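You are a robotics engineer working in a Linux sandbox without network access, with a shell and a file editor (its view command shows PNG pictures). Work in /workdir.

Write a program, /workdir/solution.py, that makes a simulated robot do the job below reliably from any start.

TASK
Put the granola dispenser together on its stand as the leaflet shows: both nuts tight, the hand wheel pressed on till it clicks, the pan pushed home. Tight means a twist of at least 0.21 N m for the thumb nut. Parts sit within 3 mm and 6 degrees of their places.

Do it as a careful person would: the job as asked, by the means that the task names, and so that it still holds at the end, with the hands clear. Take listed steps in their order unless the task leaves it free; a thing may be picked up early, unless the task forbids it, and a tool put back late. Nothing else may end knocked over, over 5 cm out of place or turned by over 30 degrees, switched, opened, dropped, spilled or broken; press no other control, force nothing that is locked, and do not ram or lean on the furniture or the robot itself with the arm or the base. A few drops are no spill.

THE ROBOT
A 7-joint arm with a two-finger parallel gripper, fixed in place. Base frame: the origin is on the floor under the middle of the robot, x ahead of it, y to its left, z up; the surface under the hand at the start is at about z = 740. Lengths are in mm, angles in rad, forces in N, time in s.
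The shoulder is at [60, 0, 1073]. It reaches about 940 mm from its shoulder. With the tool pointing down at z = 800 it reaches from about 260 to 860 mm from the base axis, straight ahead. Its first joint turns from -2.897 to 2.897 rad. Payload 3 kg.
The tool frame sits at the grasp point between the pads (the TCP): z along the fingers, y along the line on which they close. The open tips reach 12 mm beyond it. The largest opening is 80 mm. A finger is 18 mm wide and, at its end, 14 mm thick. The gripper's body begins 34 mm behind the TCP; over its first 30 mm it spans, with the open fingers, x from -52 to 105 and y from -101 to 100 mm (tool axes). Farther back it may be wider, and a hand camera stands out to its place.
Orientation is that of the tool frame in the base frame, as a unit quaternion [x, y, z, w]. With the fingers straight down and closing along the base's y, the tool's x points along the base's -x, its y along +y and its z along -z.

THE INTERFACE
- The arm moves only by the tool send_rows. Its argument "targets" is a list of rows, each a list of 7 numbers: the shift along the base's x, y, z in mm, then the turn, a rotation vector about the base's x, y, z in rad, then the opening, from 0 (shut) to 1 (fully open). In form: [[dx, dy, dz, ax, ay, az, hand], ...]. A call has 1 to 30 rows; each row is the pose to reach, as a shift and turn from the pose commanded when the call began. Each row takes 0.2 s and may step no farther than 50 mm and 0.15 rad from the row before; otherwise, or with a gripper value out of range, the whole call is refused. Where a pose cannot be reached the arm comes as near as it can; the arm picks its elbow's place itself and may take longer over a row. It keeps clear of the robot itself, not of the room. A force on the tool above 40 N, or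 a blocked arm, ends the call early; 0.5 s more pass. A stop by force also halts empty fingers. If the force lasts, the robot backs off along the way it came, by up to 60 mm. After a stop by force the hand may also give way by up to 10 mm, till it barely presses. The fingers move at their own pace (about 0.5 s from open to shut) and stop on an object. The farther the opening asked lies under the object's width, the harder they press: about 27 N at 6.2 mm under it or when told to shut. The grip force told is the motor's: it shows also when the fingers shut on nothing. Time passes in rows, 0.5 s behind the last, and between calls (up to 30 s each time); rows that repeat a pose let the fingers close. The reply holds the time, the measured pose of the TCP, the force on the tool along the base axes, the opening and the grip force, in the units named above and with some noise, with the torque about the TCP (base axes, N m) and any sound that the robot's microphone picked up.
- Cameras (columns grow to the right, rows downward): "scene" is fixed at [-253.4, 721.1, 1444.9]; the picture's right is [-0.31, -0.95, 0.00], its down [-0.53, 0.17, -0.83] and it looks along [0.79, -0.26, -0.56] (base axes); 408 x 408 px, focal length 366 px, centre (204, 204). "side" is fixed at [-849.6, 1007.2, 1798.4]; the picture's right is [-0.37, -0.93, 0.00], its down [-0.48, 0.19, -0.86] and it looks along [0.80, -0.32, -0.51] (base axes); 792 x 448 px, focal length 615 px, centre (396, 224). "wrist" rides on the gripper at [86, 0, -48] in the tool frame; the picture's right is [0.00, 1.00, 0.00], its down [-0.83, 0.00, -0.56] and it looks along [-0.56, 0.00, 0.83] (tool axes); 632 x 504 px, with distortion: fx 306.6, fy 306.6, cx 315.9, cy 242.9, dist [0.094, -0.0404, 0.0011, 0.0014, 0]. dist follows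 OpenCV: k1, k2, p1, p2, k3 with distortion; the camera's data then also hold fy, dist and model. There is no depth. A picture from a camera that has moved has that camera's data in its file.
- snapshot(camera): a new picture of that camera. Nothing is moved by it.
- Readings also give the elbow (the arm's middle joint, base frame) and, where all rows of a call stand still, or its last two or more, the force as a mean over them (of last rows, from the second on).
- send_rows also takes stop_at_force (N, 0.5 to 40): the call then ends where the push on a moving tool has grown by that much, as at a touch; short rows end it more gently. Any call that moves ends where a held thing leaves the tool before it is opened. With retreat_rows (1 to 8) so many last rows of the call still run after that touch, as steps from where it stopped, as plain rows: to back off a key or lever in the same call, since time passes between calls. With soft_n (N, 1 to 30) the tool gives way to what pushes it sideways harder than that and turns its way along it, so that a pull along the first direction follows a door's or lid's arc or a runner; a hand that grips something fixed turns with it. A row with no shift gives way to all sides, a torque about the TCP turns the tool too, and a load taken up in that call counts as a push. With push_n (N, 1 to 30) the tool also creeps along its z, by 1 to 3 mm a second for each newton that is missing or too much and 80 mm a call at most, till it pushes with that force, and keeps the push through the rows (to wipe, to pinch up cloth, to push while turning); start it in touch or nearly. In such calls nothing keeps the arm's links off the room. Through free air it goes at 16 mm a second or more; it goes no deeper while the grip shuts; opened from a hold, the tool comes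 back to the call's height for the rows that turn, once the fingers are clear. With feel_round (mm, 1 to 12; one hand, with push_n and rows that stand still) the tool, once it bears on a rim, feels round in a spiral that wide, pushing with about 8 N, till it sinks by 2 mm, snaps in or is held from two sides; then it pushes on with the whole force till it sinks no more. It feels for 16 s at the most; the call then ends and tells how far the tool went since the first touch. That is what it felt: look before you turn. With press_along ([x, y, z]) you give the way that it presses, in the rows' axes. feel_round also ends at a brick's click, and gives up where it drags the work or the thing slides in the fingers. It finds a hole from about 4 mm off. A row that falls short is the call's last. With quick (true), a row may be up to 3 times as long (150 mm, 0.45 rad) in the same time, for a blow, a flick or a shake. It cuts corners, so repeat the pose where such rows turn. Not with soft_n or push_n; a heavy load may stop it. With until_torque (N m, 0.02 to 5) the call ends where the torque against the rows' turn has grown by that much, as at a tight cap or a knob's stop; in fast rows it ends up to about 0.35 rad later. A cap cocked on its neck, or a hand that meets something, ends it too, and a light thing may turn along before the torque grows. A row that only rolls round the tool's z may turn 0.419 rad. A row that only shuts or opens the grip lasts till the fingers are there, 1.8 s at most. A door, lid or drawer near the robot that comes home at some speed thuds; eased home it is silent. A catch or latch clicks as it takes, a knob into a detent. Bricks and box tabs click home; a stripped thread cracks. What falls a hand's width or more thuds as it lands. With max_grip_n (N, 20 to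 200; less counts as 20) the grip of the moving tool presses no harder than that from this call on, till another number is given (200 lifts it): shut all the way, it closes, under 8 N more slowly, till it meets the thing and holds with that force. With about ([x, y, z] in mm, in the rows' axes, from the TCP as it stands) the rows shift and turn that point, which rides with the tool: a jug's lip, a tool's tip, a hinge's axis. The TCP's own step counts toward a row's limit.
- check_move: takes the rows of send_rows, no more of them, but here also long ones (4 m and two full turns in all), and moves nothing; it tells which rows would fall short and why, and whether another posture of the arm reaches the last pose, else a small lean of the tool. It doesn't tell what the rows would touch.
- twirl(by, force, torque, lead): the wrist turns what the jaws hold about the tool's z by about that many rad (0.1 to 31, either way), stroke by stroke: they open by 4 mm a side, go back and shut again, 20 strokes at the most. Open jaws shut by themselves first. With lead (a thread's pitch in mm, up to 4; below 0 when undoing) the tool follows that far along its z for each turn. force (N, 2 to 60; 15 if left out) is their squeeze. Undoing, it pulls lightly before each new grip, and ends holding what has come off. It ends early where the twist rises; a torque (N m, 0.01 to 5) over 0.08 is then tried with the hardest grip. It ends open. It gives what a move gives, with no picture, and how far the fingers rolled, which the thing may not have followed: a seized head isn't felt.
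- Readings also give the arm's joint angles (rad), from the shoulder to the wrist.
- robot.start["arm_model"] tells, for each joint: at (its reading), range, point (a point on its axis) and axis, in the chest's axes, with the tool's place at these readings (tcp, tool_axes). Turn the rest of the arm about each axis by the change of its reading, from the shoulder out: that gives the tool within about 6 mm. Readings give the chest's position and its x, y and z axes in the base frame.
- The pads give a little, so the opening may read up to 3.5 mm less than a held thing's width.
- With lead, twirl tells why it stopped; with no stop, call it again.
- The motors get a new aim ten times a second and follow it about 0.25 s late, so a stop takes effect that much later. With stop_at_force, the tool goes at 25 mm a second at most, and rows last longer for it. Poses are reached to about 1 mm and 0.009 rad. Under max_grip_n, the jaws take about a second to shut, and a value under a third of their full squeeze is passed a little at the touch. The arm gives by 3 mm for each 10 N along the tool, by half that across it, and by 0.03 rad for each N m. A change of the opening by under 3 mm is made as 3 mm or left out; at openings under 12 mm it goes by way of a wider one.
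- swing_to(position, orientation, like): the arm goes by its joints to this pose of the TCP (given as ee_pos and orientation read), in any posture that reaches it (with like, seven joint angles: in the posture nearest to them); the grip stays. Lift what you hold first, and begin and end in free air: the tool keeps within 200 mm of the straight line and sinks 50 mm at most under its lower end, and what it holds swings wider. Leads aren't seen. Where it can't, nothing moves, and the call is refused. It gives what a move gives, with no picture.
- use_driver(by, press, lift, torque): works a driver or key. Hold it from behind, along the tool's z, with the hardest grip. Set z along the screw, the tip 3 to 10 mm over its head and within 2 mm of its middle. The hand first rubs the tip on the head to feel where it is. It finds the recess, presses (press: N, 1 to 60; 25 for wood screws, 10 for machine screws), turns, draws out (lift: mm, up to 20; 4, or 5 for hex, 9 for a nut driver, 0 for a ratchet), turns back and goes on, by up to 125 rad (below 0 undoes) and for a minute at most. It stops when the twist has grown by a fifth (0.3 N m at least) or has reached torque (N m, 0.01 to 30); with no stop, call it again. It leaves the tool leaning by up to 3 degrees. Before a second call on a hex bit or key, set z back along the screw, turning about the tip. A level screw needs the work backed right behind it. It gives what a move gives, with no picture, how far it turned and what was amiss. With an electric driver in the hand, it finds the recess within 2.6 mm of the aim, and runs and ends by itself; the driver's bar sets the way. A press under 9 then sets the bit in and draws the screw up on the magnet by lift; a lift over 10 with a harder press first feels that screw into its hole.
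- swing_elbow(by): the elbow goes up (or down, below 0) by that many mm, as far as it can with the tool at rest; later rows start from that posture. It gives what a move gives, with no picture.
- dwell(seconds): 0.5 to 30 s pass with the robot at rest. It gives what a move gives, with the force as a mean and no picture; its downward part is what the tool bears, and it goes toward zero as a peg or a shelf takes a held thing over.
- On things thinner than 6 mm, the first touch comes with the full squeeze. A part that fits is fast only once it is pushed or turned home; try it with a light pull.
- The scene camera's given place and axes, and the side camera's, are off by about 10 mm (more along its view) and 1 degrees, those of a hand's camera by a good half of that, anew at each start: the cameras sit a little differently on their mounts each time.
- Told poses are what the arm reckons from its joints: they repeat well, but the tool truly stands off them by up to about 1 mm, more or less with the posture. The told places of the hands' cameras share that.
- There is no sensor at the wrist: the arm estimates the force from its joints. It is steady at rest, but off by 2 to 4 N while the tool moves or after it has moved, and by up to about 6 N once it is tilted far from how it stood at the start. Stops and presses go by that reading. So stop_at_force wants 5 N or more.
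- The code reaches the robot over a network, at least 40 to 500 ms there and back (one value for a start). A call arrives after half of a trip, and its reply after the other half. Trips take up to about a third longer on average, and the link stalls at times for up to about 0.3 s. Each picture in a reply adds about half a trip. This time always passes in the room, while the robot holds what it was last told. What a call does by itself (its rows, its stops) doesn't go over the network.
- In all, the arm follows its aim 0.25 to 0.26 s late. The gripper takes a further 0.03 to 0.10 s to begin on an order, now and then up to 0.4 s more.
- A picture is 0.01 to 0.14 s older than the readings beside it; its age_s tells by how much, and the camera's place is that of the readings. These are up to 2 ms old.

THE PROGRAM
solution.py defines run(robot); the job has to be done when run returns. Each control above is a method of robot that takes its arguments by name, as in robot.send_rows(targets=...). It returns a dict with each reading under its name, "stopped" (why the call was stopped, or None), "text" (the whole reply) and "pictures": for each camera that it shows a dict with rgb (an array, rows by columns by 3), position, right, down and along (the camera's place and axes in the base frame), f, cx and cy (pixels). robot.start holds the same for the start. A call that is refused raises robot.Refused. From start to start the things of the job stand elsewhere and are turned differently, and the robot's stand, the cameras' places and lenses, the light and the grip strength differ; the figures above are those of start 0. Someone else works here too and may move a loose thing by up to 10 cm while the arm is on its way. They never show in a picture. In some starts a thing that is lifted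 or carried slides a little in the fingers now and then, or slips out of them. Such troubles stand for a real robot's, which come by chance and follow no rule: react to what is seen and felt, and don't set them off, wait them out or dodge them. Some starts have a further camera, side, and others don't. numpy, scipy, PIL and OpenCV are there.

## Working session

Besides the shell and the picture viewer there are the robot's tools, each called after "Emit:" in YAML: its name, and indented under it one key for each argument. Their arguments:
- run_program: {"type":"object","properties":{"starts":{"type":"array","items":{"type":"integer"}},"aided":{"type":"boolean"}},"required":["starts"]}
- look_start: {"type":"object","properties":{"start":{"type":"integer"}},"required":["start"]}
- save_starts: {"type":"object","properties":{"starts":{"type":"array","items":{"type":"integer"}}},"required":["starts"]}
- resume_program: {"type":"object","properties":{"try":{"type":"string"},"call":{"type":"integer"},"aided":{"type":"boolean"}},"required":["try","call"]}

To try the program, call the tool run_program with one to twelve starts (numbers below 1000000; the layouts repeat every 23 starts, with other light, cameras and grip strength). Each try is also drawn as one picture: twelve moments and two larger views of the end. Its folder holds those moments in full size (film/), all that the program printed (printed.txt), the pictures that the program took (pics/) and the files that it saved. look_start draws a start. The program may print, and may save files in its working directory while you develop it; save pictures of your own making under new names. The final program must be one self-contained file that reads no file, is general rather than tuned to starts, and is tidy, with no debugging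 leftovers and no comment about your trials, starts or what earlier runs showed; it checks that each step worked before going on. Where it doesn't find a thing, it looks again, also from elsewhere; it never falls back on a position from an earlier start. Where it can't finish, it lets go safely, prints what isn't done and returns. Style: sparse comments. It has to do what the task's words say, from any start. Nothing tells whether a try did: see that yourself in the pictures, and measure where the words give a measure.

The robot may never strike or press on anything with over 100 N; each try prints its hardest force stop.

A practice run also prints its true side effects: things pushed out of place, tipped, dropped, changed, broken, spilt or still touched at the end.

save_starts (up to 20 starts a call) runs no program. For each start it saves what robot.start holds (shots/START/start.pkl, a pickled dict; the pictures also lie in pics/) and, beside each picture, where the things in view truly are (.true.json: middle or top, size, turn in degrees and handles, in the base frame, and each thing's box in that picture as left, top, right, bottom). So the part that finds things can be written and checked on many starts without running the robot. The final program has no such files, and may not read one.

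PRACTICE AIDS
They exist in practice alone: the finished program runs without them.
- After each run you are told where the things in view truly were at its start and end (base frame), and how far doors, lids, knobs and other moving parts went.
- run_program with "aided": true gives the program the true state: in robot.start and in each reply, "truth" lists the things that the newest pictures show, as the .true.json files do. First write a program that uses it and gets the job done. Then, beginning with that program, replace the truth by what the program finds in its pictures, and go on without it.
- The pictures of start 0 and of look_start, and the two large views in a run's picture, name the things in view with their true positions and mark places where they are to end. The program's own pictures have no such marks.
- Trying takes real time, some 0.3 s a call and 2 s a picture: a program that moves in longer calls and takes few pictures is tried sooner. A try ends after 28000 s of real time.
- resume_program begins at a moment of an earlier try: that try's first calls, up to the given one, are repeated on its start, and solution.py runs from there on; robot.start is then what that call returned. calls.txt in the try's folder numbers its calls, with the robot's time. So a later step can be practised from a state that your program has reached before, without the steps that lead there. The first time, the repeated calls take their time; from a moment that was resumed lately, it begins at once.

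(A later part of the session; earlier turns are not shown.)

```bash
cd /workdir; cat src/h_cell.py
```

```text
# ---------------------------------------------------------------- the work place

JOINT_WEIGHTS = np.array([1, 1, 1, 1, 0.5, 0.5, 0.2])
SIDES = ((-0.7, 0.1), (0.7, 0.1), (0, 0.3), (1.6, -0.1), (-1.6, -0.1), (0, -0.5), (2.7, -0.4), (0.8, -0.5))


def turns(name):
    """The turns about its axis that leave a part as it was."""
    return [turn(Z * a) for a in np.arange(24 if kind(name) in ROUND else 1) * np.pi / 12]


def grounded(name, pose):
    """The pose of a part, put on the table if it is all but there."""
    height = apply(pose, corners(name))[:, 2].min() - TABLE
    return raised(pose, -height) if height < 1.2 else pose


class Cell:
    """What stands where, and the arm's ways between it."""

    def __init__(self, robot):
        self.arm = Arm(robot)
        self.kin = self.arm.kin
        self.poses, self.mounted, self.clues = {}, {}, {}
        self.held = self.in_hand = self.table = None

    def things(self, *without):
        poses = {**self.poses, **{name: self.poses['stand'] @ T for name, T in self.mounted.items()}}
        return [(SOLIDS[kind(name)], T) for name, T in poses.items() if name not in without]

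    def on_tool(self):
        balls = [HAND, finger_balls(self.arm.opening)]
        if self.held:
            balls.append(placed(self.in_hand, body_balls(SOLIDS[kind(self.held)])))
        return np.vstack(balls)

    def routes(self, start, goal):
        def hub(T, radius, z):
            azimuth = self.kin.azimuth(T[:3, 3])
            return shift(*self.kin.around(azimuth, radius, z) - T[:3, 3]) @ T

        def above(T, z):
            return self.kin.within_reach(raised(T, max(0, z - T[2, 3])))

        def exits(T):
            return T, raised(T, 60), back(T, 60), shift(*140 * unit(T[:3, 0] * [1, 1, 0])) @ T

        yield []
        top = max(start[2, 3], goal[2, 3])
        for z in top + np.array([0, 40, 90, 150, 230]):
            yield from ([above(start, z)], [above(goal, z)], [above(start, z), above(goal, z)])
            for a, b in product(exits(start), exits(goal)):
                yield [a, hub(a, 500, max(z, TABLE + 180)), hub(b, 500, max(z, TABLE + 180)), b]
                yield [a, above(a, z), above(b, z), b]

    def plan(self, goal, margin):
        start, on_tool, things = self.arm.aim, self.on_tool(), self.things()
        first, last = self.kin.solve(start), self.kin.solve(goal)
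        if first is None or abs(first[6] - self.arm.joints[6]) > 2:
            first = self.kin.solve(start, self.arm.joints)
        if first is None or last is None:
            return None
        ends = [(self.kin.forward(q)[0], clearance(self.kin.balls(q, on_tool), things)) for q in (first, last)]
        if ends[1][1] < 0:
            return None

        def is_clear(q):
            T = self.kin.forward(q)[0]
            need = min(margin, *(room - 2 + 0.15 * gap(T, end)[0] for end, room in ends))
            return clearance(self.kin.balls(q, on_tool), things, margin + 1) >= need

        @cache
        def leg(a, b):
            path = list(np.linspace(a, b, int(np.abs(np.subtract(b, a) * JOINT_WEIGHTS).max() / 0.03) + 2)[1:])
            return path if all(map(is_clear, path[::-5] + path)) else None

        for vias in self.routes(start, goal):
            stops = [first, *(self.kin.solve(T) for T in vias if T is not start and T is not goal), last]
            if all(q is not None for q in stops):
                legs = list(zip(map(tuple, stops), map(tuple, stops[1:])))
                if all(leg(a, b) for a, b in legs):
                    return [q for a, b in legs for q in leg(a, b)]
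        return None

    def travel(self, goal):
        """Goes to a pose by a way that keeps clear of everything known."""
        path = self.plan(goal, 30) or self.plan(goal, 14) or self.plan(goal, 6)
        if not path:
            raise Failed('no free way')
        poses = [self.arm.aim] + [self.kin.forward(q)[0] for q in path[:-1]] + [goal]
        self.move(paced(poses, 30 if self.held else 40, 0.12))
        if np.abs(self.arm.joints - path[-1]).max() > 0.4:
            self.arm.take_posture(path[-1])

    def move(self, poses):
        if not self.arm.send(poses):
            raise Failed(f"the arm was stopped ({self.arm.reply['stopped'] or 'out of reach'})")

    def line(self, T, step=20.0):
        self.move(paced([self.arm.aim, T], step, min(0.1, step / 80)))

    def viewpoint(self, point, swing, tilt, distance):
        """The tool pose that aims the camera at a point."""
        T = tool(np.zeros(3), self.kin.azimuth(point) + swing, tilt)
        return self.kin.within_reach(shift(*point - apply(T @ self.arm.mount, Z * distance)) @ T)

    def look_from(self, T):
        self.travel(T)
        return self.arm.snapshot()

    def look_at(self, point, distance, ways, count, without=None):
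        """Pictures of a point from the first few ways (swing, tilt) that leave room and show it."""
        views = []
        for way, farther in product(ways, (0, 50, 100)):
            T = self.viewpoint(point, *way, distance + farther)
            joints, eye = self.kin.solve(T), (T @ self.arm.mount)[:3, 3]
            if joints is None or any(gap(T, view.tool)[1] < 0.1 for view in views):
                continue
            free = cast(self.things(without), eye, unit(point - eye)[None])[0][0] > np.linalg.norm(point - eye) - 35
            if free and clearance(self.kin.balls(joints, self.on_tool()), self.things()) > 25 and self.plan(T, 14):
                views.append(self.look_from(T))
            if len(views) == count:
                break
        return views

    def overview(self, azimuth, radius=500):
        return [self.look_from(tool(self.kin.around(a, radius, TABLE + 370), a, 0.0))
                for a in azimuth + np.array([-0.42, 0, 0.42])]

    def find_stand(self):
        scene = self.arm.robot.start['pictures']['scene']
        eye, along = np.array(scene['position']), np.array(scene['along'])
        first = self.kin.azimuth(eye + along * (TABLE - eye[2]) / along[2])
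        for azimuth in first + np.array([0, 0.15, -0.8, 0.8]):
            views = self.overview(azimuth)
            self.table = Tabletop(views)
            for view in views[1], views[0], views[2]:
                ahead = self.kin.azimuth(view.tool[:3, 3])
                rests = [turn(Z * (ahead - np.pi / 2 + yaw)) for yaw in np.arange(-0.8, 0.81, 0.08)]
                pose, mark = seek('stand', [view], [], self.table, self.kin.around(ahead, 700, 0), 280, rests, 4)
                if mark > 0.5:
                    self.poses['stand'] = pose
                    return views
        raise Failed('the stand was not found')

    def remount(self, mount, views):
        self.arm.mount = mount
        for view in views:
            view.place_camera(view.tool @ mount)

    def calibrate(self, views):
        """Fits the stand together with the hand camera's mount; gives the share of edges in the worst view."""
        solids, stand, rows, shifts = SOLIDS['stand'], self.poses['stand'], [np.eye(5) * 0.1], [np.zeros(5)]
        for view in views:
            guess = rough_poses(solids, view, [], self.table, stand[:3, 3], 27, [turn(Z * yaw_of(stand))])[0]
            pose, share = fit(solids, guess, [view], ON_TABLE, step=5)
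            ray = pose[:3, 3] + 60 * Z - view.camera[:3, 3]
            along_ray = np.c_[np.eye(2), -ray[:2] / ray[2]]
            rows.append(share ** 2 * np.c_[np.eye(2), -along_ray @ view.tool[:3, :3]])
            shifts.append(share ** 2 * (pose - stand)[:2, 3])
        error = np.linalg.lstsq(np.vstack(rows), np.concatenate(shifts), rcond=None)[0]
        self.remount(shift(*error[2:]) @ self.arm.mount, views)
        stand = fit(solids, level(*stand[:2, 3] + error[:2], TABLE, yaw_of(stand)), views, ON_TABLE * [1, 1, 0.05, 1, 1, 1],
                    reaches=(12, 9, 6, 4, 3, 2, 2), play=np.array([6, 6, 6, 0.012, 0.012, 0.012]))[0]
        self.remount(inv(views[0].tool) @ views[0].camera, views)
        self.poses['stand'] = stand
        return [fit(solids, stand, [view], FIXED / 100, reaches=[2])[1] for view in views]

    def survey(self):
        views = self.find_stand()
        self.poses['leaflet'] = seek_leaflet(views, self.poses['stand'], self.table)[0]
        middle = apply(self.poses['stand'], Z * 90)
        close = [self.look_from(self.viewpoint(middle, *way))
                 for way in ((2.7, -0.5, 290), (1.3, -0.2, 290), (0, 0.25, 300), (-1.4, -0.2, 290))]
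        if not any(min(self.calibrate(views + close)[3:]) > 0.6 for _ in range(3)):
            raise Failed('the stand was not seen well')
        for name in ('paddle', 'tag', 'collar', 'hopper', 'lid', 'cover', 'housing', 'pan', 'spout', 'wheel',
                     'left nut', 'right nut'):
            self.search(name, views, self.poses['stand'][:3, 3], 520)

    def holder(self, name):
        """The block that a part stands in, if any."""
        block = HOLDERS.get(name)
        return block if block in self.poses and gap(self.poses[name], self.poses[block])[0] < 8 else None

    def record(self, name, pose):
        """Notes a pose; of several that look alike, the one with its x level or along the stand's."""
        if kind(name) in ROUND and abs(pose[2, 2]) < 0.995:
            pose = pose @ turn(Z * np.arctan2(-pose[2, 0], pose[2, 1]))
        elif REPEATS.get(name) == 2 and pose[:3, 0] @ self.poses['stand'][:3, 0] < 0:
            pose = pose @ turn(Z * np.pi)
        self.poses[name] = grounded(name, pose)

    def forget(self, name):
        if name in self.poses:
            self.clues[name] = [self.poses.pop(name)]

    def search(self, name, views, centre, radius, fallen=False, ruled_out=()):
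        """Notes where a loose part is in the views; False if it isn't seen."""
        holder = None if fallen else HOLDERS.get(name)
        what = holder or kind(name)
        others = [*self.things(name, holder), *ruled_out]
        pose, mark = seek(what, views, others, self.table, centre, radius, rests_of(what, fallen))
        if mark < (0.35 if fallen else 0.45):
            return False
        self.record(holder or name, pose)
        if holder:
            self.poses[name] = raised(self.poses[holder], PERCH[name])
        return True

    def study(self, name, centre, guesses):
        """Looks at a part from two sides and near by; gives its pose, near one of the guesses, and a mark."""
        views = self.look_at(centre, 150 + 3 * MARKS[kind(name)][2], SIDES, 2, name)
        if not views:
            return guesses[0], 0.0
        pose, mark = seek_closely(kind(name), views, self.things(name), self.table, guesses)
        return top_up(pose, views) if name == 'tag' else pose, mark

    def inspect(self, name):
        """Notes just how a loose part lies; False if it isn't there after all."""
        centre = apply(self.poses[name], middle(name))
        pose, mark = self.study(name, centre, [shift(*centre[:2], TABLE) @ T for T in rests_of(kind(name), True)])
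        del self.poses[name]
        if mark > 0.55:
            self.record(name, pose)
        return mark > 0.55

    def lookouts(self, name):
        """Pictures to search, with a centre and a radius: round where the part was, then the whole table."""
        for way, pose in product(((0, -0.2), (0.7, 0.0)), self.clues.get(name, [])):
            spot = np.r_[pose[:2, 3], TABLE]
            yield self.look_at(spot, 400, [way, (0, -0.6)], 1), spot, 190
        stand = self.poses['stand'][:3, 3]
        for swing, radius in ((0.1, 500), (-0.25, 380), (0.3, 580)):
            yield self.overview(self.kin.azimuth(stand) + swing, radius), stand, 650

    def relocate(self, name):
        self.forget(name)
        ruled_out = []
        for views, centre, radius in self.lookouts(name):
            for fallen in (False, True, True) if views else ():
                if self.search(name, views, centre, radius, fallen, ruled_out):
                    place = shift(*apply(self.poses[name], middle(name)))
                    if self.inspect(name):
                        return
                    ruled_out.append(([Box(*[both(0.8 * MARKS[kind(name)][2] + 5)] * 3, 'table')], place))
        raise Failed('it was not found')
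```

```bash
cd /workdir; cat src/f_arm.py src/g_move.py src/i_grips.py
```

```text
# ---------------------------------------------------------------- the arm's geometry

def tool(point, heading, tilt=0.0):
    """A tool pose: the hand camera looks along the heading and the fingers lean that way by tilt."""
    return shift(*point) @ turn(Z * heading) @ turn(Y * (np.pi - tilt))


def back(T, distance):
    return T @ shift(z=-distance)


def raised(T, height):
    return shift(z=height) @ T


def skin(xs, ys, zs, r, step=11):
    """Balls of radius r that line a box."""
    axes = [np.linspace(a + r, b - r, max(2, int((b - a - 2 * r) / step + 1.8))) for a, b in (xs, ys, zs)]
    grid = np.stack(np.meshgrid(*axes, indexing='ij'), -1)
    shell = np.ones(grid.shape[:3], bool)
    shell[1:-1, 1:-1, 1:-1] = False
    return np.c_[grid[shell], np.full(shell.sum(), r)]


def hand_balls():
    camera = skin(both(13), both(13), (-28, 0), 4)
    camera[:, :3] = apply(shift(86, 0, -48) @ turn(Y * -0.596), camera[:, :3])
    balls = [skin(both(21), both(102), (-64, -34), 6), skin(both(27), both(100), (-100, -64), 12, 18),
             skin((-52, -20), both(19), (-88, -36), 5), camera]
    balls.append([(x, 0, -92 + (x - 25) * 0.42, 9) for x in range(30, 90, 10)])
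    balls.append([(30 * np.cos(a), 30 * np.sin(a), -112, 15) for a in np.arange(12) * np.pi / 6])
    balls.append([(0, 0, z, 46) for z in range(-140, -240, -22)] + [(0, -62, -120, 28), (0, 60, -100, 15)])
    return np.vstack(balls)


def finger_balls(opening):
    balls = [(x, opening / 2 + y, z, 3) for x in (-6, 0, 6) for y in (3, 11) for z in (9, 3, -3)]
    balls += [(x, opening / 2 + y, z, 5) for x in (-5.5, 5.5) for y, z in ((13, -11), (16, -19), (20, -27))]
    balls = np.array(balls, float)
    return np.vstack([balls, balls * [1, -1, 1, 1]])


def body_balls(solids):
    points = edge_points(solids, Z * 1e4, 10)[0]
    return np.c_[points, np.ones(len(points))]


def placed(T, balls):
    return np.c_[apply(T, balls[:, :3]), balls[:, 3]]


HAND = hand_balls()


class Kinematics:
    def __init__(self, start):
        model = start['arm_model']
        chest = shift(*start['chest position'])
        chest[:3, :3] = np.array(start['chest axes']).T
        self.zero = np.array(model['at'])
        self.low, self.high = np.array(model['range']).T + [[0.04], [-0.04]]
        self.points, self.axes = apply(chest, model['point']), unit(model['axis']) @ chest[:3, :3].T
        self.home = shift(*model['tcp'])
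        self.home[:3, :3] = Rotation.from_matrix(np.array(model['tool_axes']).T).as_matrix()
        self.home = chest @ self.home
        self.shoulder = self.points[0]

    def forward(self, q):
        """The tool's pose, and each joint's point and axis."""
        T, points, axes = np.eye(4), np.empty((7, 3)), np.empty((7, 3))
        for i in range(7):
            points[i], axes[i] = T[:3, :3] @ self.points[i] + T[:3, 3], T[:3, :3] @ self.axes[i]
            step = turn(self.axes[i] * (q[i] - self.zero[i]))
            step[:3, 3] = self.points[i] - step[:3, :3] @ self.points[i]
            T = T @ step
        return T @ self.home, points, axes

    def azimuth(self, point):
        return np.arctan2(point[1] - self.shoulder[1], point[0] - self.shoulder[0])

    def around(self, azimuth, radius, z):
        return np.array([self.shoulder[0] + radius * np.cos(azimuth), self.shoulder[1] + radius * np.sin(azimuth), z])

    def stretch(self, T):
        """The least distance from shoulder to wrist for this tool pose."""
        flange = T[:3, 3] - 207 * T[:3, 2] - self.shoulder
        along = flange @ T[:3, 2]
        return np.hypot(along, np.linalg.norm(flange - along * T[:3, 2]) - 88)

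    def within_reach(self, T, limit=700):
        inward = -unit(np.r_[T[:2, 3] - self.shoulder[:2], 0])
        for _ in range(12):
            T = shift(*inward * max(0, self.stretch(T) - limit)) @ T
        return T

    def solve(self, T, seed=None):
        """Joint angles for a pose, elbow up unless a seed is given; None if there are none."""
        if self.stretch(T) > 718:
            return None
        if seed is None:
            azimuth = self.azimuth(T[:3, 3] - 207 * T[:3, 2])
            roll = wrap(azimuth - np.arctan2(-T[0, 1], T[1, 1]) + 0.785) - 0.785
            seed = np.array([azimuth, 0.4, 0, 1.8, 0, 0.9, roll])
        q = np.array(seed, float)
        for _ in range(80):
            now, points, axes = self.forward(q)
            error = np.r_[(T[:3, 3] - now[:3, 3]) / 300, cv2.Rodrigues(T[:3, :3] @ now[:3, :3].T)[0][:, 0]]
            if np.abs(error).max() < 5e-4:
                return q
            J = np.vstack([np.cross(axes, now[:3, 3] - points).T / 300, axes.T]) * [1, 1, 0.25, 1, 1, 1, 1]
            step = J.T @ np.linalg.solve(J @ J.T + 2e-4 * np.eye(6), error) * [1, 1, 0.25, 1, 1, 1, 1]
            q = np.clip(q + step / max(1, np.abs(step).max() / 0.3), self.low, self.high)
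        return None

    def balls(self, q, on_tool):
        T, points, axes = self.forward(q)
        wrist, elbow, flange = points[4], points[3], T[:3, 3] - 207 * T[:3, 2]
        links = [wrist, (wrist + flange) / 2] + [wrist + k * (elbow - wrist) for k in (0.6, 0.75, 0.9, 1)]
        links += [wrist + 72 * axes[5] + k * (elbow - wrist) for k in (0, 0.15, 0.3, 0.45)]
        return np.vstack([placed(T, on_tool), np.c_[links, np.full(len(links), 58)]])


def clearance(balls, things, limit=60.0, floor=TABLE):
    """The least distance from the balls to the floor and to the (solids, pose) pairs."""
    least = min(limit, (balls[:, 2] - balls[:, 3]).min() - floor)
    low = balls[balls[:, 2] - balls[:, 3] < TABLE + 340 + limit]
    for solids, T in things:
        close = low[np.linalg.norm(low[:, :2] - T[:2, 3], axis=1) < 360]
        for solid in solids:
            if solid.drawn or not len(close):
                continue
            local = apply(inv(T @ solid.frame), close[:, :3])
            near = np.maximum(solid.lo - local, local - solid.hi).max(1) - close[:, 3] < least
            if near.any():
                least = min(least, (solid.distance(local[near]) - close[near, 3]).min())
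    return least


# ---------------------------------------------------------------- moving

class Failed(Exception):
    """A step that didn't work."""


class Slipped(Failed):
    """The held part has left the fingers."""


def blend(A, B, k):
    T = turn(rotvec(B @ inv(A)) * k) @ A
    T[:3, 3] = A[:3, 3] + (B[:3, 3] - A[:3, 3]) * k
    return T


def paced(poses, step, swing):
    """Resamples a run of poses into rows that speed up and slow down gently."""
    lengths = [max(d / step, a / swing) for d, a in map(gap, poses[:-1], poses[1:])]
    marks = np.r_[0, np.cumsum(np.maximum(lengths, 1e-6))]
    ramp = 3 if step > 8 else 1
    n = int(marks[-1] + ramp) if marks[-1] > 1 / ramp else 1
    speed = np.minimum(1, (np.minimum(np.arange(n), np.arange(n)[::-1]) + 1) / ramp)
    rows = []
    for s in np.cumsum(speed) / speed.sum() * marks[-1]:
        i = min(np.searchsorted(marks, s), len(poses) - 1)
        rows.append(blend(poses[i - 1], poses[i], (s - marks[i - 1]) / (marks[i] - marks[i - 1])))
    return rows


class Arm:
    """Keeps the measured pose, the commanded one (aim), and the hand camera's told and true mounts."""

    def __init__(self, robot):
        self.robot, self.kin, self.grip, self.clicked = robot, Kinematics(robot.start), 1.0, False
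        self.note(robot.start)
        self.told_mount = self.mount = inv(self.pose) @ camera_pose(robot.start['pictures']['wrist'])

    def note(self, reply):
        self.reply = reply
        self.pose = shift(*reply['ee_pos'])
        self.pose[:3, :3] = Rotation.from_quat(reply['orientation']).as_matrix()
        self.aim = self.pose
        self.joints, self.opening = np.array(reply['joint angles']), reply['opening']
        self.force, self.twist = np.array(reply['contact_force']), reply['wrist_torque'][2]
        self.listen(reply)
        if 'left the tool' in (reply.get('stopped') or ''):
            raise Slipped('it slipped out of the fingers')
        return reply

    def listen(self, reply):
        heard = reply['text'].partition('heard:')[2]
        self.clicked |= 'snap' in heard or 'click' in heard

    def send(self, poses, **options):
        """Runs through the poses; False if the arm was stopped or fell short."""
        for first in range(0, len(poses), 30):
            part = poses[first:first + 30]
            rows = [[*map(float, T[:3, 3] - self.aim[:3, 3]), *map(float, rotvec(T @ inv(self.aim))), self.grip]
                    for T in part]
            try:
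                reply = self.note(self.robot.send_rows(targets=rows, **options))
            except self.robot.Refused as refusal:
                raise Failed(f'a move was refused ({refusal})')
            distance, angle = gap(self.pose, part[-1])
            if reply['stopped'] or ('out of reach' in reply['text'] and distance > 3):
                return False
            if np.linalg.norm(self.force) > 4 and 'push_n' not in options:
                self.aim = part[-1]
            elif distance < 1.6 and angle < 0.02:
                self.aim = blend(part[-1], self.pose, 0.25)
        return True

    def line(self, T, step=20.0, **options):
        return self.send(paced([self.aim, T], step, min(0.1, step / 80)), **options)

    def set_opening(self, opening, **options):
        self.grip = float(np.clip(opening / 80, 0, 1))
        self.send([self.aim] * 3, **options)

    def roll(self, opening, start, angle, **options):
        """Sets the opening, goes to the start and turns about the tool's z."""
        self.grip = opening / 80
        steps = np.linspace(0, angle, int(abs(angle) / 0.37) + 2)
        return self.send([self.aim] + [start @ turn(Z * a) for a in steps], **options)

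    def take_posture(self, joints):
        try:
            self.note(self.robot.swing_to(position=self.aim[:3, 3].tolist(), like=joints.tolist(),
                                          orientation=Rotation.from_matrix(self.aim[:3, :3]).as_quat().tolist()))
        except self.robot.Refused:
            pass

    def snapshot(self):
        reply = self.robot.snapshot(camera='wrist')
        self.listen(reply)
        picture = reply['pictures']['wrist']
        self.pose = camera_pose(picture) @ inv(self.told_mount)
        return View(picture, self.pose, self.pose @ self.mount, self.opening)


# ---------------------------------------------------------------- grips and seats

class Grip:
    """A tool pose in a part's frame, the part's width there, and the pose and opening with which to come."""

    def __init__(self, pose, width, opening, cost):
        self.pose = self.entry = pose
        self.width, self.opening, self.cost = width, min(opening, 80), cost

    def askew(self, vector, cost):
        """The same grip entered askew: the part turns into it as the fingers shut."""
        grip = Grip(self.pose, self.width, self.opening, self.cost + cost)
        grip.entry = shift(*self.pose[:3, 3]) @ turn(vector) @ shift(*-self.pose[:3, 3]) @ self.pose
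        return grip


def pinches(point, headings, tilts, width, floor, cost=0.0):
    """Grips at each heading and tilt, raised so that the fingers' corners stay above the floor."""
    grips = []
    for heading, tilt, room in product(headings, np.radians(tilts), (8, 4)):
        z = max(point[2], floor + 12 * np.cos(tilt) + 8.7 * abs(np.sin(tilt)))
        grips.append(Grip(tool((*point[:2], z), heading, tilt), width, width + 2 * room,
                          cost + 2.3 * abs(tilt) + (8 - room) / 4))
    return grips


LENGTHWISE, CROSSWISE = (0, np.pi), (np.pi / 2, -np.pi / 2)
SLIGHT, STEEP = (0, 10, -10, 20, -20), (0, 10, 20, 25, 30, 35, -10, -20, -30, -35, -40, -45, -50, -55)

GRIPS = {
    'spout': pinches((0, 0, 40), [0], SLIGHT, 48, 28.5),
    'housing': pinches((0, 0, 29), LENGTHWISE, SLIGHT, 58, 2),
    'paddle': pinches((0, 0, 44), CROSSWISE, SLIGHT, 25.6, 31) + pinches((0, 0, 42), LENGTHWISE, [0], 47.4, 30, 1),
    'cover': pinches((0, 0, 28), LENGTHWISE, SLIGHT, 58, 2),
    'nut': pinches((0, 0, 15), [0], [0], 28, 2),
    'wheel': pinches((0, 0, 18), [0], (-40, -45), 36.6, 2.5),
    'collar': pinches((0, 0, 26), [0], SLIGHT, 57, 15),
    'hopper': pinches((0, 51, 96), [0], STEEP, 4, 0) + pinches((0, -51, 96), [0], STEEP, 4, 0),
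    'lid': pinches((0, 0, 28), [0], STEEP, 21.8, 16.5),
    'tag': pinches((-16, 0, 37), [0], (5, 10, 15, 20, 30), 4, 20)
    + pinches((-16, 0, 37), [np.pi], (-10, -20, -30, -40), 4, 20),
    'pan': pinches((0, -64, 0), [np.pi / 2], (15, 20), 26, 2),
}
GRIPS['tag'] += [grip.askew(X * a, 30 * a) for grip in GRIPS['tag'][::2] for a in np.radians((5, 10, 16, 22, 27))]

# Holds by which a thing that can't be taken where it stands is slid over the table.
DRAWS = {name: pinches((0, 0, z), headings, STEEP, width, 2.5) for name, z, headings, width in (
    ('spout', 18, [0], 37), ('housing', 18, LENGTHWISE, 58), ('cover', 16, LENGTHWISE, 58), ('nut', 14, [0], 28),
    ('wheel', 17, [0], 36.6), ('collar', 20, [0], 57), ('paddle', 24, CROSSWISE, 46.4))}
DRAWS['lid'] = GRIPS['lid']
DRAWS['hopper'] = pinches((0, 0, 9), [0], (90, 75, 105, -90, -75, -105), 38.8, -20, -3)
DRAWS['pan'] = [grip for y, width in ((-58.5, 22), (48.8, 2.5))
                for grip in pinches((0, y, 0), LENGTHWISE, STEEP, width, 3.5)]
DRAWS['block'] = pinches((0, 0, 14), CROSSWISE, STEEP + (5, 15, -15), 70, 2)[::2]
DRAWS['block'] += [grip.askew(Z * 0.17, 1.5) for grip in DRAWS['block']]

# Where a part that lies on its side is pinched to stand it up, and its width there.
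WAISTS = {'spout': (36, 48), 'nut': (15, 28.4), 'wheel': (18, 36.6), 'collar': (21, 57), 'tag': (33, 50)}

AXLE = 152.0
SEATS = {
    'spout': shift(z=87.3), 'housing': shift(z=115), 'paddle': shift(z=AXLE - PADDLE_AXIS),
    'cover': shift(z=159), 'left nut': shift(-STUD_X, 0, 167.2), 'right nut': shift(STUD_X, 0, 167.2),
    'wheel': shift(0, -35, AXLE) @ turn(X * np.pi / 2), 'collar': shift(z=185.3), 'hopper': shift(z=188),
    'lid': shift(z=292.2), 'pan': shift(0, 2, 8.3), 'tag': shift(SLOT_X, SLOT_Y, 12),
}

# Where each part is first put: the pan is set between its rails and slid home from there.
SLIDE = 38.0
FIRST = {**SEATS, 'pan': shift(y=-SLIDE) @ SEATS['pan']}

# How far from its seat a part begins to go in.
ENTRY = {'spout': 27, 'housing': 68, 'paddle': 28, 'cover': 24, 'nut': 16, 'wheel': 17, 'collar': 14, 'hopper': 21,
         'lid': 8, 'pan': 6.5, 'tag': 11.5}

# The force with which a part that sits tight is pressed home.
PUSH = {'wheel': 30, 'collar': 28, 'hopper': 15, 'lid': 25, 'tag': 15}
```

```bash
cd /workdir; cat src/j_plan.py src/k_hand.py
```

```text
# ---------------------------------------------------------------- choosing grips

class Planner(Cell):
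    def pose_cost(self, T, opening, things, way=None):
        """How awkward a tool pose is, with the last stretch of its way in; inf if it can't be taken."""
        q = self.kin.solve(T)
        if q is None:
            return np.inf
        body, tips, fingers = 20, 3, finger_balls(opening)
        for distance in (0, 12, 30, 55):
            at = back(T, distance) if way is None else shift(*way * distance) @ T
            joints = self.kin.solve(at, q)
            if joints is None:
                return np.inf
            body = clearance(self.kin.balls(joints, HAND), things, body)
            tips = clearance(placed(at, fingers), things, tips)
            if body < 2.5 or tips < 0.5:
                return np.inf
        stretch = max(0, self.kin.stretch(T) - 690) / 16
        stop = max(0, 0.3 - min((q - self.kin.low).min(), (self.kin.high - q).min())) * 8
        return 12 / body + (3 - tips) * 0.5 + stretch ** 2 + stop + 0.15 * abs(q[6])

    def best_turn(self, name, pose, grip_pose, opening, things, way=None):
        """The cheapest of a part's equal poses for this grip, with its cost."""
        things = things + [(SOLIDS[kind(name)], pose)]
        options = [pose @ T for T in turns(name)]
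        costs = [self.pose_cost(T @ grip_pose, opening, things, way) for T in options]
        return min(costs), options[int(np.argmin(costs))]

    def choose_grip(self, name, pose, target, things, limit=np.inf):
        """The cost of the grip that serves best both at the part's pose and at its target, and that grip."""
        best = limit, None, None
        for grip in sorted(GRIPS[kind(name)], key=lambda g: g.cost):
            if grip.cost + 1.2 > best[0]:
                break
            cost, turned = self.best_turn(name, pose, grip.entry, grip.opening, things)
            if cost + grip.cost < best[0]:
                cost += self.best_turn(name, target, grip.pose, grip.width + 8, self.things(name), target[:3, 2])[0]
                if cost + grip.cost < best[0]:
                    best = cost + grip.cost, grip, turned
        return best

    def choose_draw(self, name, target):
        """A hold on a part or its block, and a slide over the table after which the part can be taken."""
        mover = self.holder(name) or name
        start, things = self.poses[mover], self.things(name, mover)
        holds = []
        for grip in DRAWS.get(kind(mover), []):
            cost, pose = self.best_turn(mover, start, grip.entry, grip.opening, self.things(mover))
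            holds.append((cost + grip.cost, grip, pose))
        holds = sorted((hold for hold in holds if hold[0] < np.inf), key=lambda hold: hold[0])[:4]
        body = body_balls(SOUGHT.get(mover, SOLIDS[kind(mover)]))
        inward, best = self.kin.azimuth(start[:3, 3]) + np.pi, (np.inf, None, None, None)
        lengths, spins = ((40, 25), (0, 0.2, 0.4)) if mover != name else ((70, 110, 150, 35), (0, 0.5, -0.5))
        if start[2, 2] < 0.9:
            lengths, spins = (70, 140), (0.9, -0.9, 1.8, -1.8)
        for spin, swerve, length in product(spins, (0, -0.5, 0.5, -1, 1), lengths):
            way = length * np.array([np.cos(inward + swerve), np.sin(inward + swerve), 0])
            slides = [shift(*start[:3, 3] + k * way) @ turn(Z * k * spin) @ shift(*-start[:3, 3])
                      for k in np.linspace(0, 1, 7)[1:]]
            if any(clearance(placed(T @ start, body), things, 5, 0) < 4 for T in slides):
                continue
            for cost, grip, pose in holds:
                ends = pose @ grip.entry, slides[-1] @ pose @ grip.pose
                cost = max(cost, *(grip.cost + self.pose_cost(blend(*ends, k), grip.opening, things)
                                   for k in (0.33, 0.67, 1)))
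                if cost < best[0]:
                    rest = things + [(SOLIDS[mover], slides[-1] @ start)] if mover != name else things
                    cost += self.choose_grip(name, slides[-1] @ self.poses[name], target, rest, best[0] - cost)[0]
                    if cost < best[0] - 0.3:
                        best = cost, grip, pose, slides[-1]
                    break
        return best

    def free_spots(self, name):
        """The roomiest places on the table that are within easy reach."""
        ahead, things, found = self.kin.azimuth(self.poses['stand'][:3, 3]), self.things(name), []
        for swing, radius in product(np.arange(-1, 1.01, 0.1), range(420, 740, 40)):
            spot = self.kin.around(ahead + swing, radius, TABLE)
            if self.table.margin(spot) > 75:
                found.append((clearance(np.r_[spot + 15 * Z, 0][None], things, 130, 0) - abs(radius - 580) / 6, spot))
        return [spot for _, spot in sorted(found, key=lambda f: -f[0])[:3]]

    def choose_rest(self, name, grip_pose, opening, tips, spots, limit=np.inf):
        """The cost of setting a held part down, tipped as little as can be, and the pose in which to let it go."""
        best, things = (limit, None), self.things(name)
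        for tip in np.radians(tips):
            rest = lying(name, tip)
            lift = max(0, *(room - clearance(placed(rest @ grip_pose, balls), [], floor=0)
                            for balls, room in ((HAND, 4), (finger_balls(opening), 1))))
            penalty = 14 * abs(tip) + 0.4 * lift
            if lift > (1 if name == 'tag' and not tip else 7) or penalty + 1 > best[0]:
                continue
            for spot, yaw in product(spots, np.arange(18) * np.pi / 9):
                pose = level(*spot + lift * Z, yaw) @ rest
                cost = penalty + self.pose_cost(pose @ grip_pose, opening, things)
                best = min(best, (cost, pose), key=lambda option: option[0])
        return best

    def choose_righting(self, name):
        """A grip on a fallen part, and a place where that grip leaves it upright, or at least on its side."""
        pose, (height, width), spots = self.poses[name], WAISTS[kind(name)], self.free_spots(name)
        rest, best = lying(name, tip_of(pose)), (np.inf, None, None, None)
        tips = (0, 90, -90, 140, -140) if name == 'tag' else (0, 7, 14, 90, 100)
        for grip in pinches(apply(rest, Z * height), CROSSWISE, STEEP, width, 1.0):
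            grip.pose = grip.entry = inv(rest) @ grip.pose
            cost, turned = (self.best_turn(name, pose, grip.pose, grip.opening, self.things(name)) if pose[2, 2] < -0.99
                            else (self.pose_cost(pose @ grip.pose, grip.opening, self.things()), pose))
            cost += grip.cost
            if cost < best[0]:
                more, target = self.choose_rest(name, grip.pose, width + 9, tips, spots, best[0] - cost)
                if target is not None:
                    best = cost + more, grip, turned, target
        return best


# ---------------------------------------------------------------- picking and placing

class Handler(Planner):
    def confirm(self, name, view):
        """Refits a loose part in a close view; False if it isn't where it was."""
        holder = self.holder(name)
        for what in (holder, name) if holder else (name,):
            guess = raised(self.poses[holder], PERCH[name]) if holder and what == name else self.poses[what]
            pose, mark = judge(SOUGHT.get(what, SOLIDS[kind(what)]), guess, [view], self.things(name, holder),
                               self.table, reaches=(12, 8, 5, 3, 2), step=2.0)
            if mark < 0.42:
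                return False
            self.poses[what] = grounded(what, pose)
        return True

    def grasp(self, name, mover, grip, turned):
        """Looks at a thing once more and shuts the fingers on it; False if it wasn't there to be held."""
        arm, turning = self.arm, inv(self.poses[mover]) @ turned
        arm.set_opening(grip.opening)
        view = self.look_from(back(turned @ grip.entry, 60))
        if not self.confirm(name, view):
            self.forget(name)
            return False
        T = self.poses[mover] @ turning @ grip.entry
        if gap(T, turned @ grip.entry)[0] > 8 or self.pose_cost(T, grip.opening - 1, self.things()) == np.inf:
            return False
        self.line(back(T, 55), 10)
        if arm.line(back(T, 30), 5, stop_at_force=8):
            arm.line(T, 2.5, stop_at_force=7)
        if gap(arm.pose, T)[0] < 2.5:
            arm.set_opening(0)
            if -4.5 < arm.opening - grip.width < 3 and arm.opening > 0.3:
                return True
            arm.set_opening(grip.opening)
        arm.line(back(arm.pose, 60))
        self.forget(name)
        return False

    def draw(self, name, grip, turned, slide):
        """Slides a part, or the block that it stands in, to where the part can be taken."""
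        mover = self.holder(name) or name
        if self.grasp(name, mover, grip, turned):
            start = self.arm.aim
            self.arm.line(raised(slide @ turned @ grip.pose, 0.7), 8)
            for what in {name, mover}:
                self.poses[what] = self.arm.pose @ inv(start @ inv(grip.entry) @ grip.pose) @ self.poses[what]
            self.arm.set_opening(grip.opening)
            self.line(back(self.arm.aim, 60))

    def lift(self, name, grip, turned):
        """Grips a part and lifts it clear; False if it wasn't there to be held."""
        if not self.grasp(name, name, grip, turned):
            return False
        self.held, self.in_hand, self.grip = name, inv(grip.pose), grip
        self.forget(name)
        self.line(raised(self.arm.aim, 14), 4)
        self.line(raised(self.arm.aim, max(45, ENTRY[kind(name)])), 15)
        return True

    def set_down(self, target):
        name = self.held
        self.travel(raised(target @ inv(self.in_hand), 35))
        self.sight()
        self.line(raised(target @ inv(self.in_hand), 8), 6)
        self.arm.line(target @ inv(self.in_hand), 1, stop_at_force=6)
        self.poses[name] = target
        self.let_go()
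        self.relocate(name)

    def put_aside(self):
        name = self.held
        target = self.choose_rest(name, inv(self.in_hand), self.grip.width + 9, range(0, 181, 10), self.free_spots(name))[1]
        if target is None:
            raise Failed('there is no place to set it down')
        self.set_down(target)

    def pick(self, name):
        """Takes a part with a grip that suits its place; if need be it is first stood up or drawn nearer."""
        target = self.poses['stand'] @ FIRST[name]
        for _ in range(10):
            if name not in self.poses:
                self.relocate(name)
            cost, grip, turned = self.choose_grip(name, self.poses[name], target, self.things(name))
            if cost > 8 and self.poses[name][2, 2] < 0.9 and kind(name) in WAISTS:
                other, *righting, rest = self.choose_righting(name)
                if other < 2 * cost:
                    if self.lift(name, *righting):
                        self.set_down(rest)
                    continue
            if cost > 6:
                other, *draw = self.choose_draw(name, target)
                if other < cost:
                    self.draw(name, *draw)
                    continue
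            if grip is None:
                self.forget(name)
                raise Failed('no grip within reach')
            if self.lift(name, grip, turned):
                return
        raise Failed('it could not be gripped')

    def assembly(self, without=None):
        return sum((moved(SOLIDS[kind(name)], T) for name, T in self.mounted.items() if name != without),
                   SOLIDS['stand'])

    def sight(self):
        """Measures, in one picture, how the part lies in the fingers and where the stand is."""
        view = self.arm.snapshot()
        solids = SOLIDS[kind(self.held)]
        if self.held == 'tag' and self.grip.width < 10:
            self.in_hand = seek_edge_on(view, self.table, self.in_hand)
        else:
            self.in_hand = seek_in_hand(solids, view, self.things(), self.table, self.in_hand)[0]
        others = [(solids, view.tool @ self.in_hand)] + self.things('stand', *self.mounted)
        stand, share = fit(self.assembly(), self.poses['stand'], [view], FIXED, others, (5, 3, 2), 2.0)
        if share > 0.4:
            self.poses['stand'] = stand

    def tool_at(self, seat, height=0.0):
        """The tool pose that holds the part this high over its seat."""
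        return self.poses['stand'] @ seat @ shift(z=height) @ inv(self.in_hand)

    def height_over(self, seat):
        return (inv(self.poses['stand'] @ seat) @ self.arm.pose @ self.in_hand)[2, 3]

    def turned_seat(self, seat):
        """The seat, turned as suits the held part best."""
        stand = self.poses['stand']
        cost, pose = self.best_turn(self.held, stand @ seat, inv(self.in_hand), self.grip.width + 8, self.things(),
                                    (stand @ seat)[:3, 2])
        if cost == np.inf:
            raise Failed('its place is out of reach')
        return inv(stand) @ pose

    def bring(self, seat, height):
        """Carries the part to this height over its seat and lines it up."""
        self.travel(self.tool_at(seat, height + 25))
        self.sight()
        self.line(self.tool_at(seat, height), 8)
        self.sight()

    def lower(self, seat, entry, force=6):
        """Lowers the part into its seat, slowly where it may touch; gives the height at which it stopped."""
        self.line(self.tool_at(seat, entry + 3), 3)
        before, height = np.inf, entry + 3
        while height > 0.8 and before - height > 1:
            heights = [height]
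            while heights[-1] > -3:
                heights.append(heights[-1] - (1.2 if heights[-1] > entry - 5 or heights[-1] < 6 else 2.5))
            self.arm.send([self.tool_at(seat, h) for h in heights[1:]], stop_at_force=force)
            before, height = height, self.height_over(seat)
        return height

    def feel(self, seat):
        """Feels round for the way in, and goes on there; gives the height reached."""
        way = -(self.poses['stand'] @ seat)[:3, 2]
        self.arm.send([self.arm.aim] * 2, push_n=7, feel_round=3, press_along=way.tolist())
        self.arm.aim = self.arm.pose
        return self.height_over(seat)

    def press(self, seat, force):
        """Pushes the part on into its seat, then eases off."""
        heights = np.arange(self.height_over(seat) - 0.5, -12, -0.8)
        self.arm.send([self.tool_at(seat, h) for h in heights], stop_at_force=force)
        height = self.height_over(seat)
        self.arm.line(self.tool_at(seat, height + 0.8), 2)
        return height

    def insert(self, seat, enough):
        """Takes the held part into its seat till it stands no higher than is enough; gives that height."""
        entry = ENTRY[kind(self.held)]
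        self.bring(seat, entry + 8)
        for _ in range(5):
            height = self.lower(seat, entry)
            if height > (entry - 3 if kind(self.held) in PUSH else enough):
                height = self.feel(seat)
            if enough < height < entry - 3 and kind(self.held) in PUSH:
                height = self.press(seat, PUSH[kind(self.held)])
            if height < enough:
                return height
            self.line(self.tool_at(seat, entry + 6), 6)
            self.sight()
        raise Failed('it does not go in')

    def let_go(self):
        self.held = None
        self.arm.set_opening(self.grip.width + 9)
        self.line(back(self.arm.aim, 12), 5)
        self.line(back(self.arm.aim, 40))

    def measure(self, name, spread=SEATED):
        """Where a mounted part is seen on the stand, and the share of its edges found."""
        view, seat, solids = self.arm.snapshot(), self.mounted[name], SOLIDS[kind(name)]
        rest = self.assembly(name)
        stand, share = fit(rest, self.poses['stand'], [view], FIXED, [(solids, self.poses['stand'] @ seat)],
                           (5, 3, 2), 2.0)
        stand = stand if share > 0.4 else self.poses['stand']
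        pose, share = fit(solids, stand @ seat, [view], spread, [(rest, stand)], (10, 6, 4, 3, 2), 1.5)
        return inv(stand) @ pose, share
```

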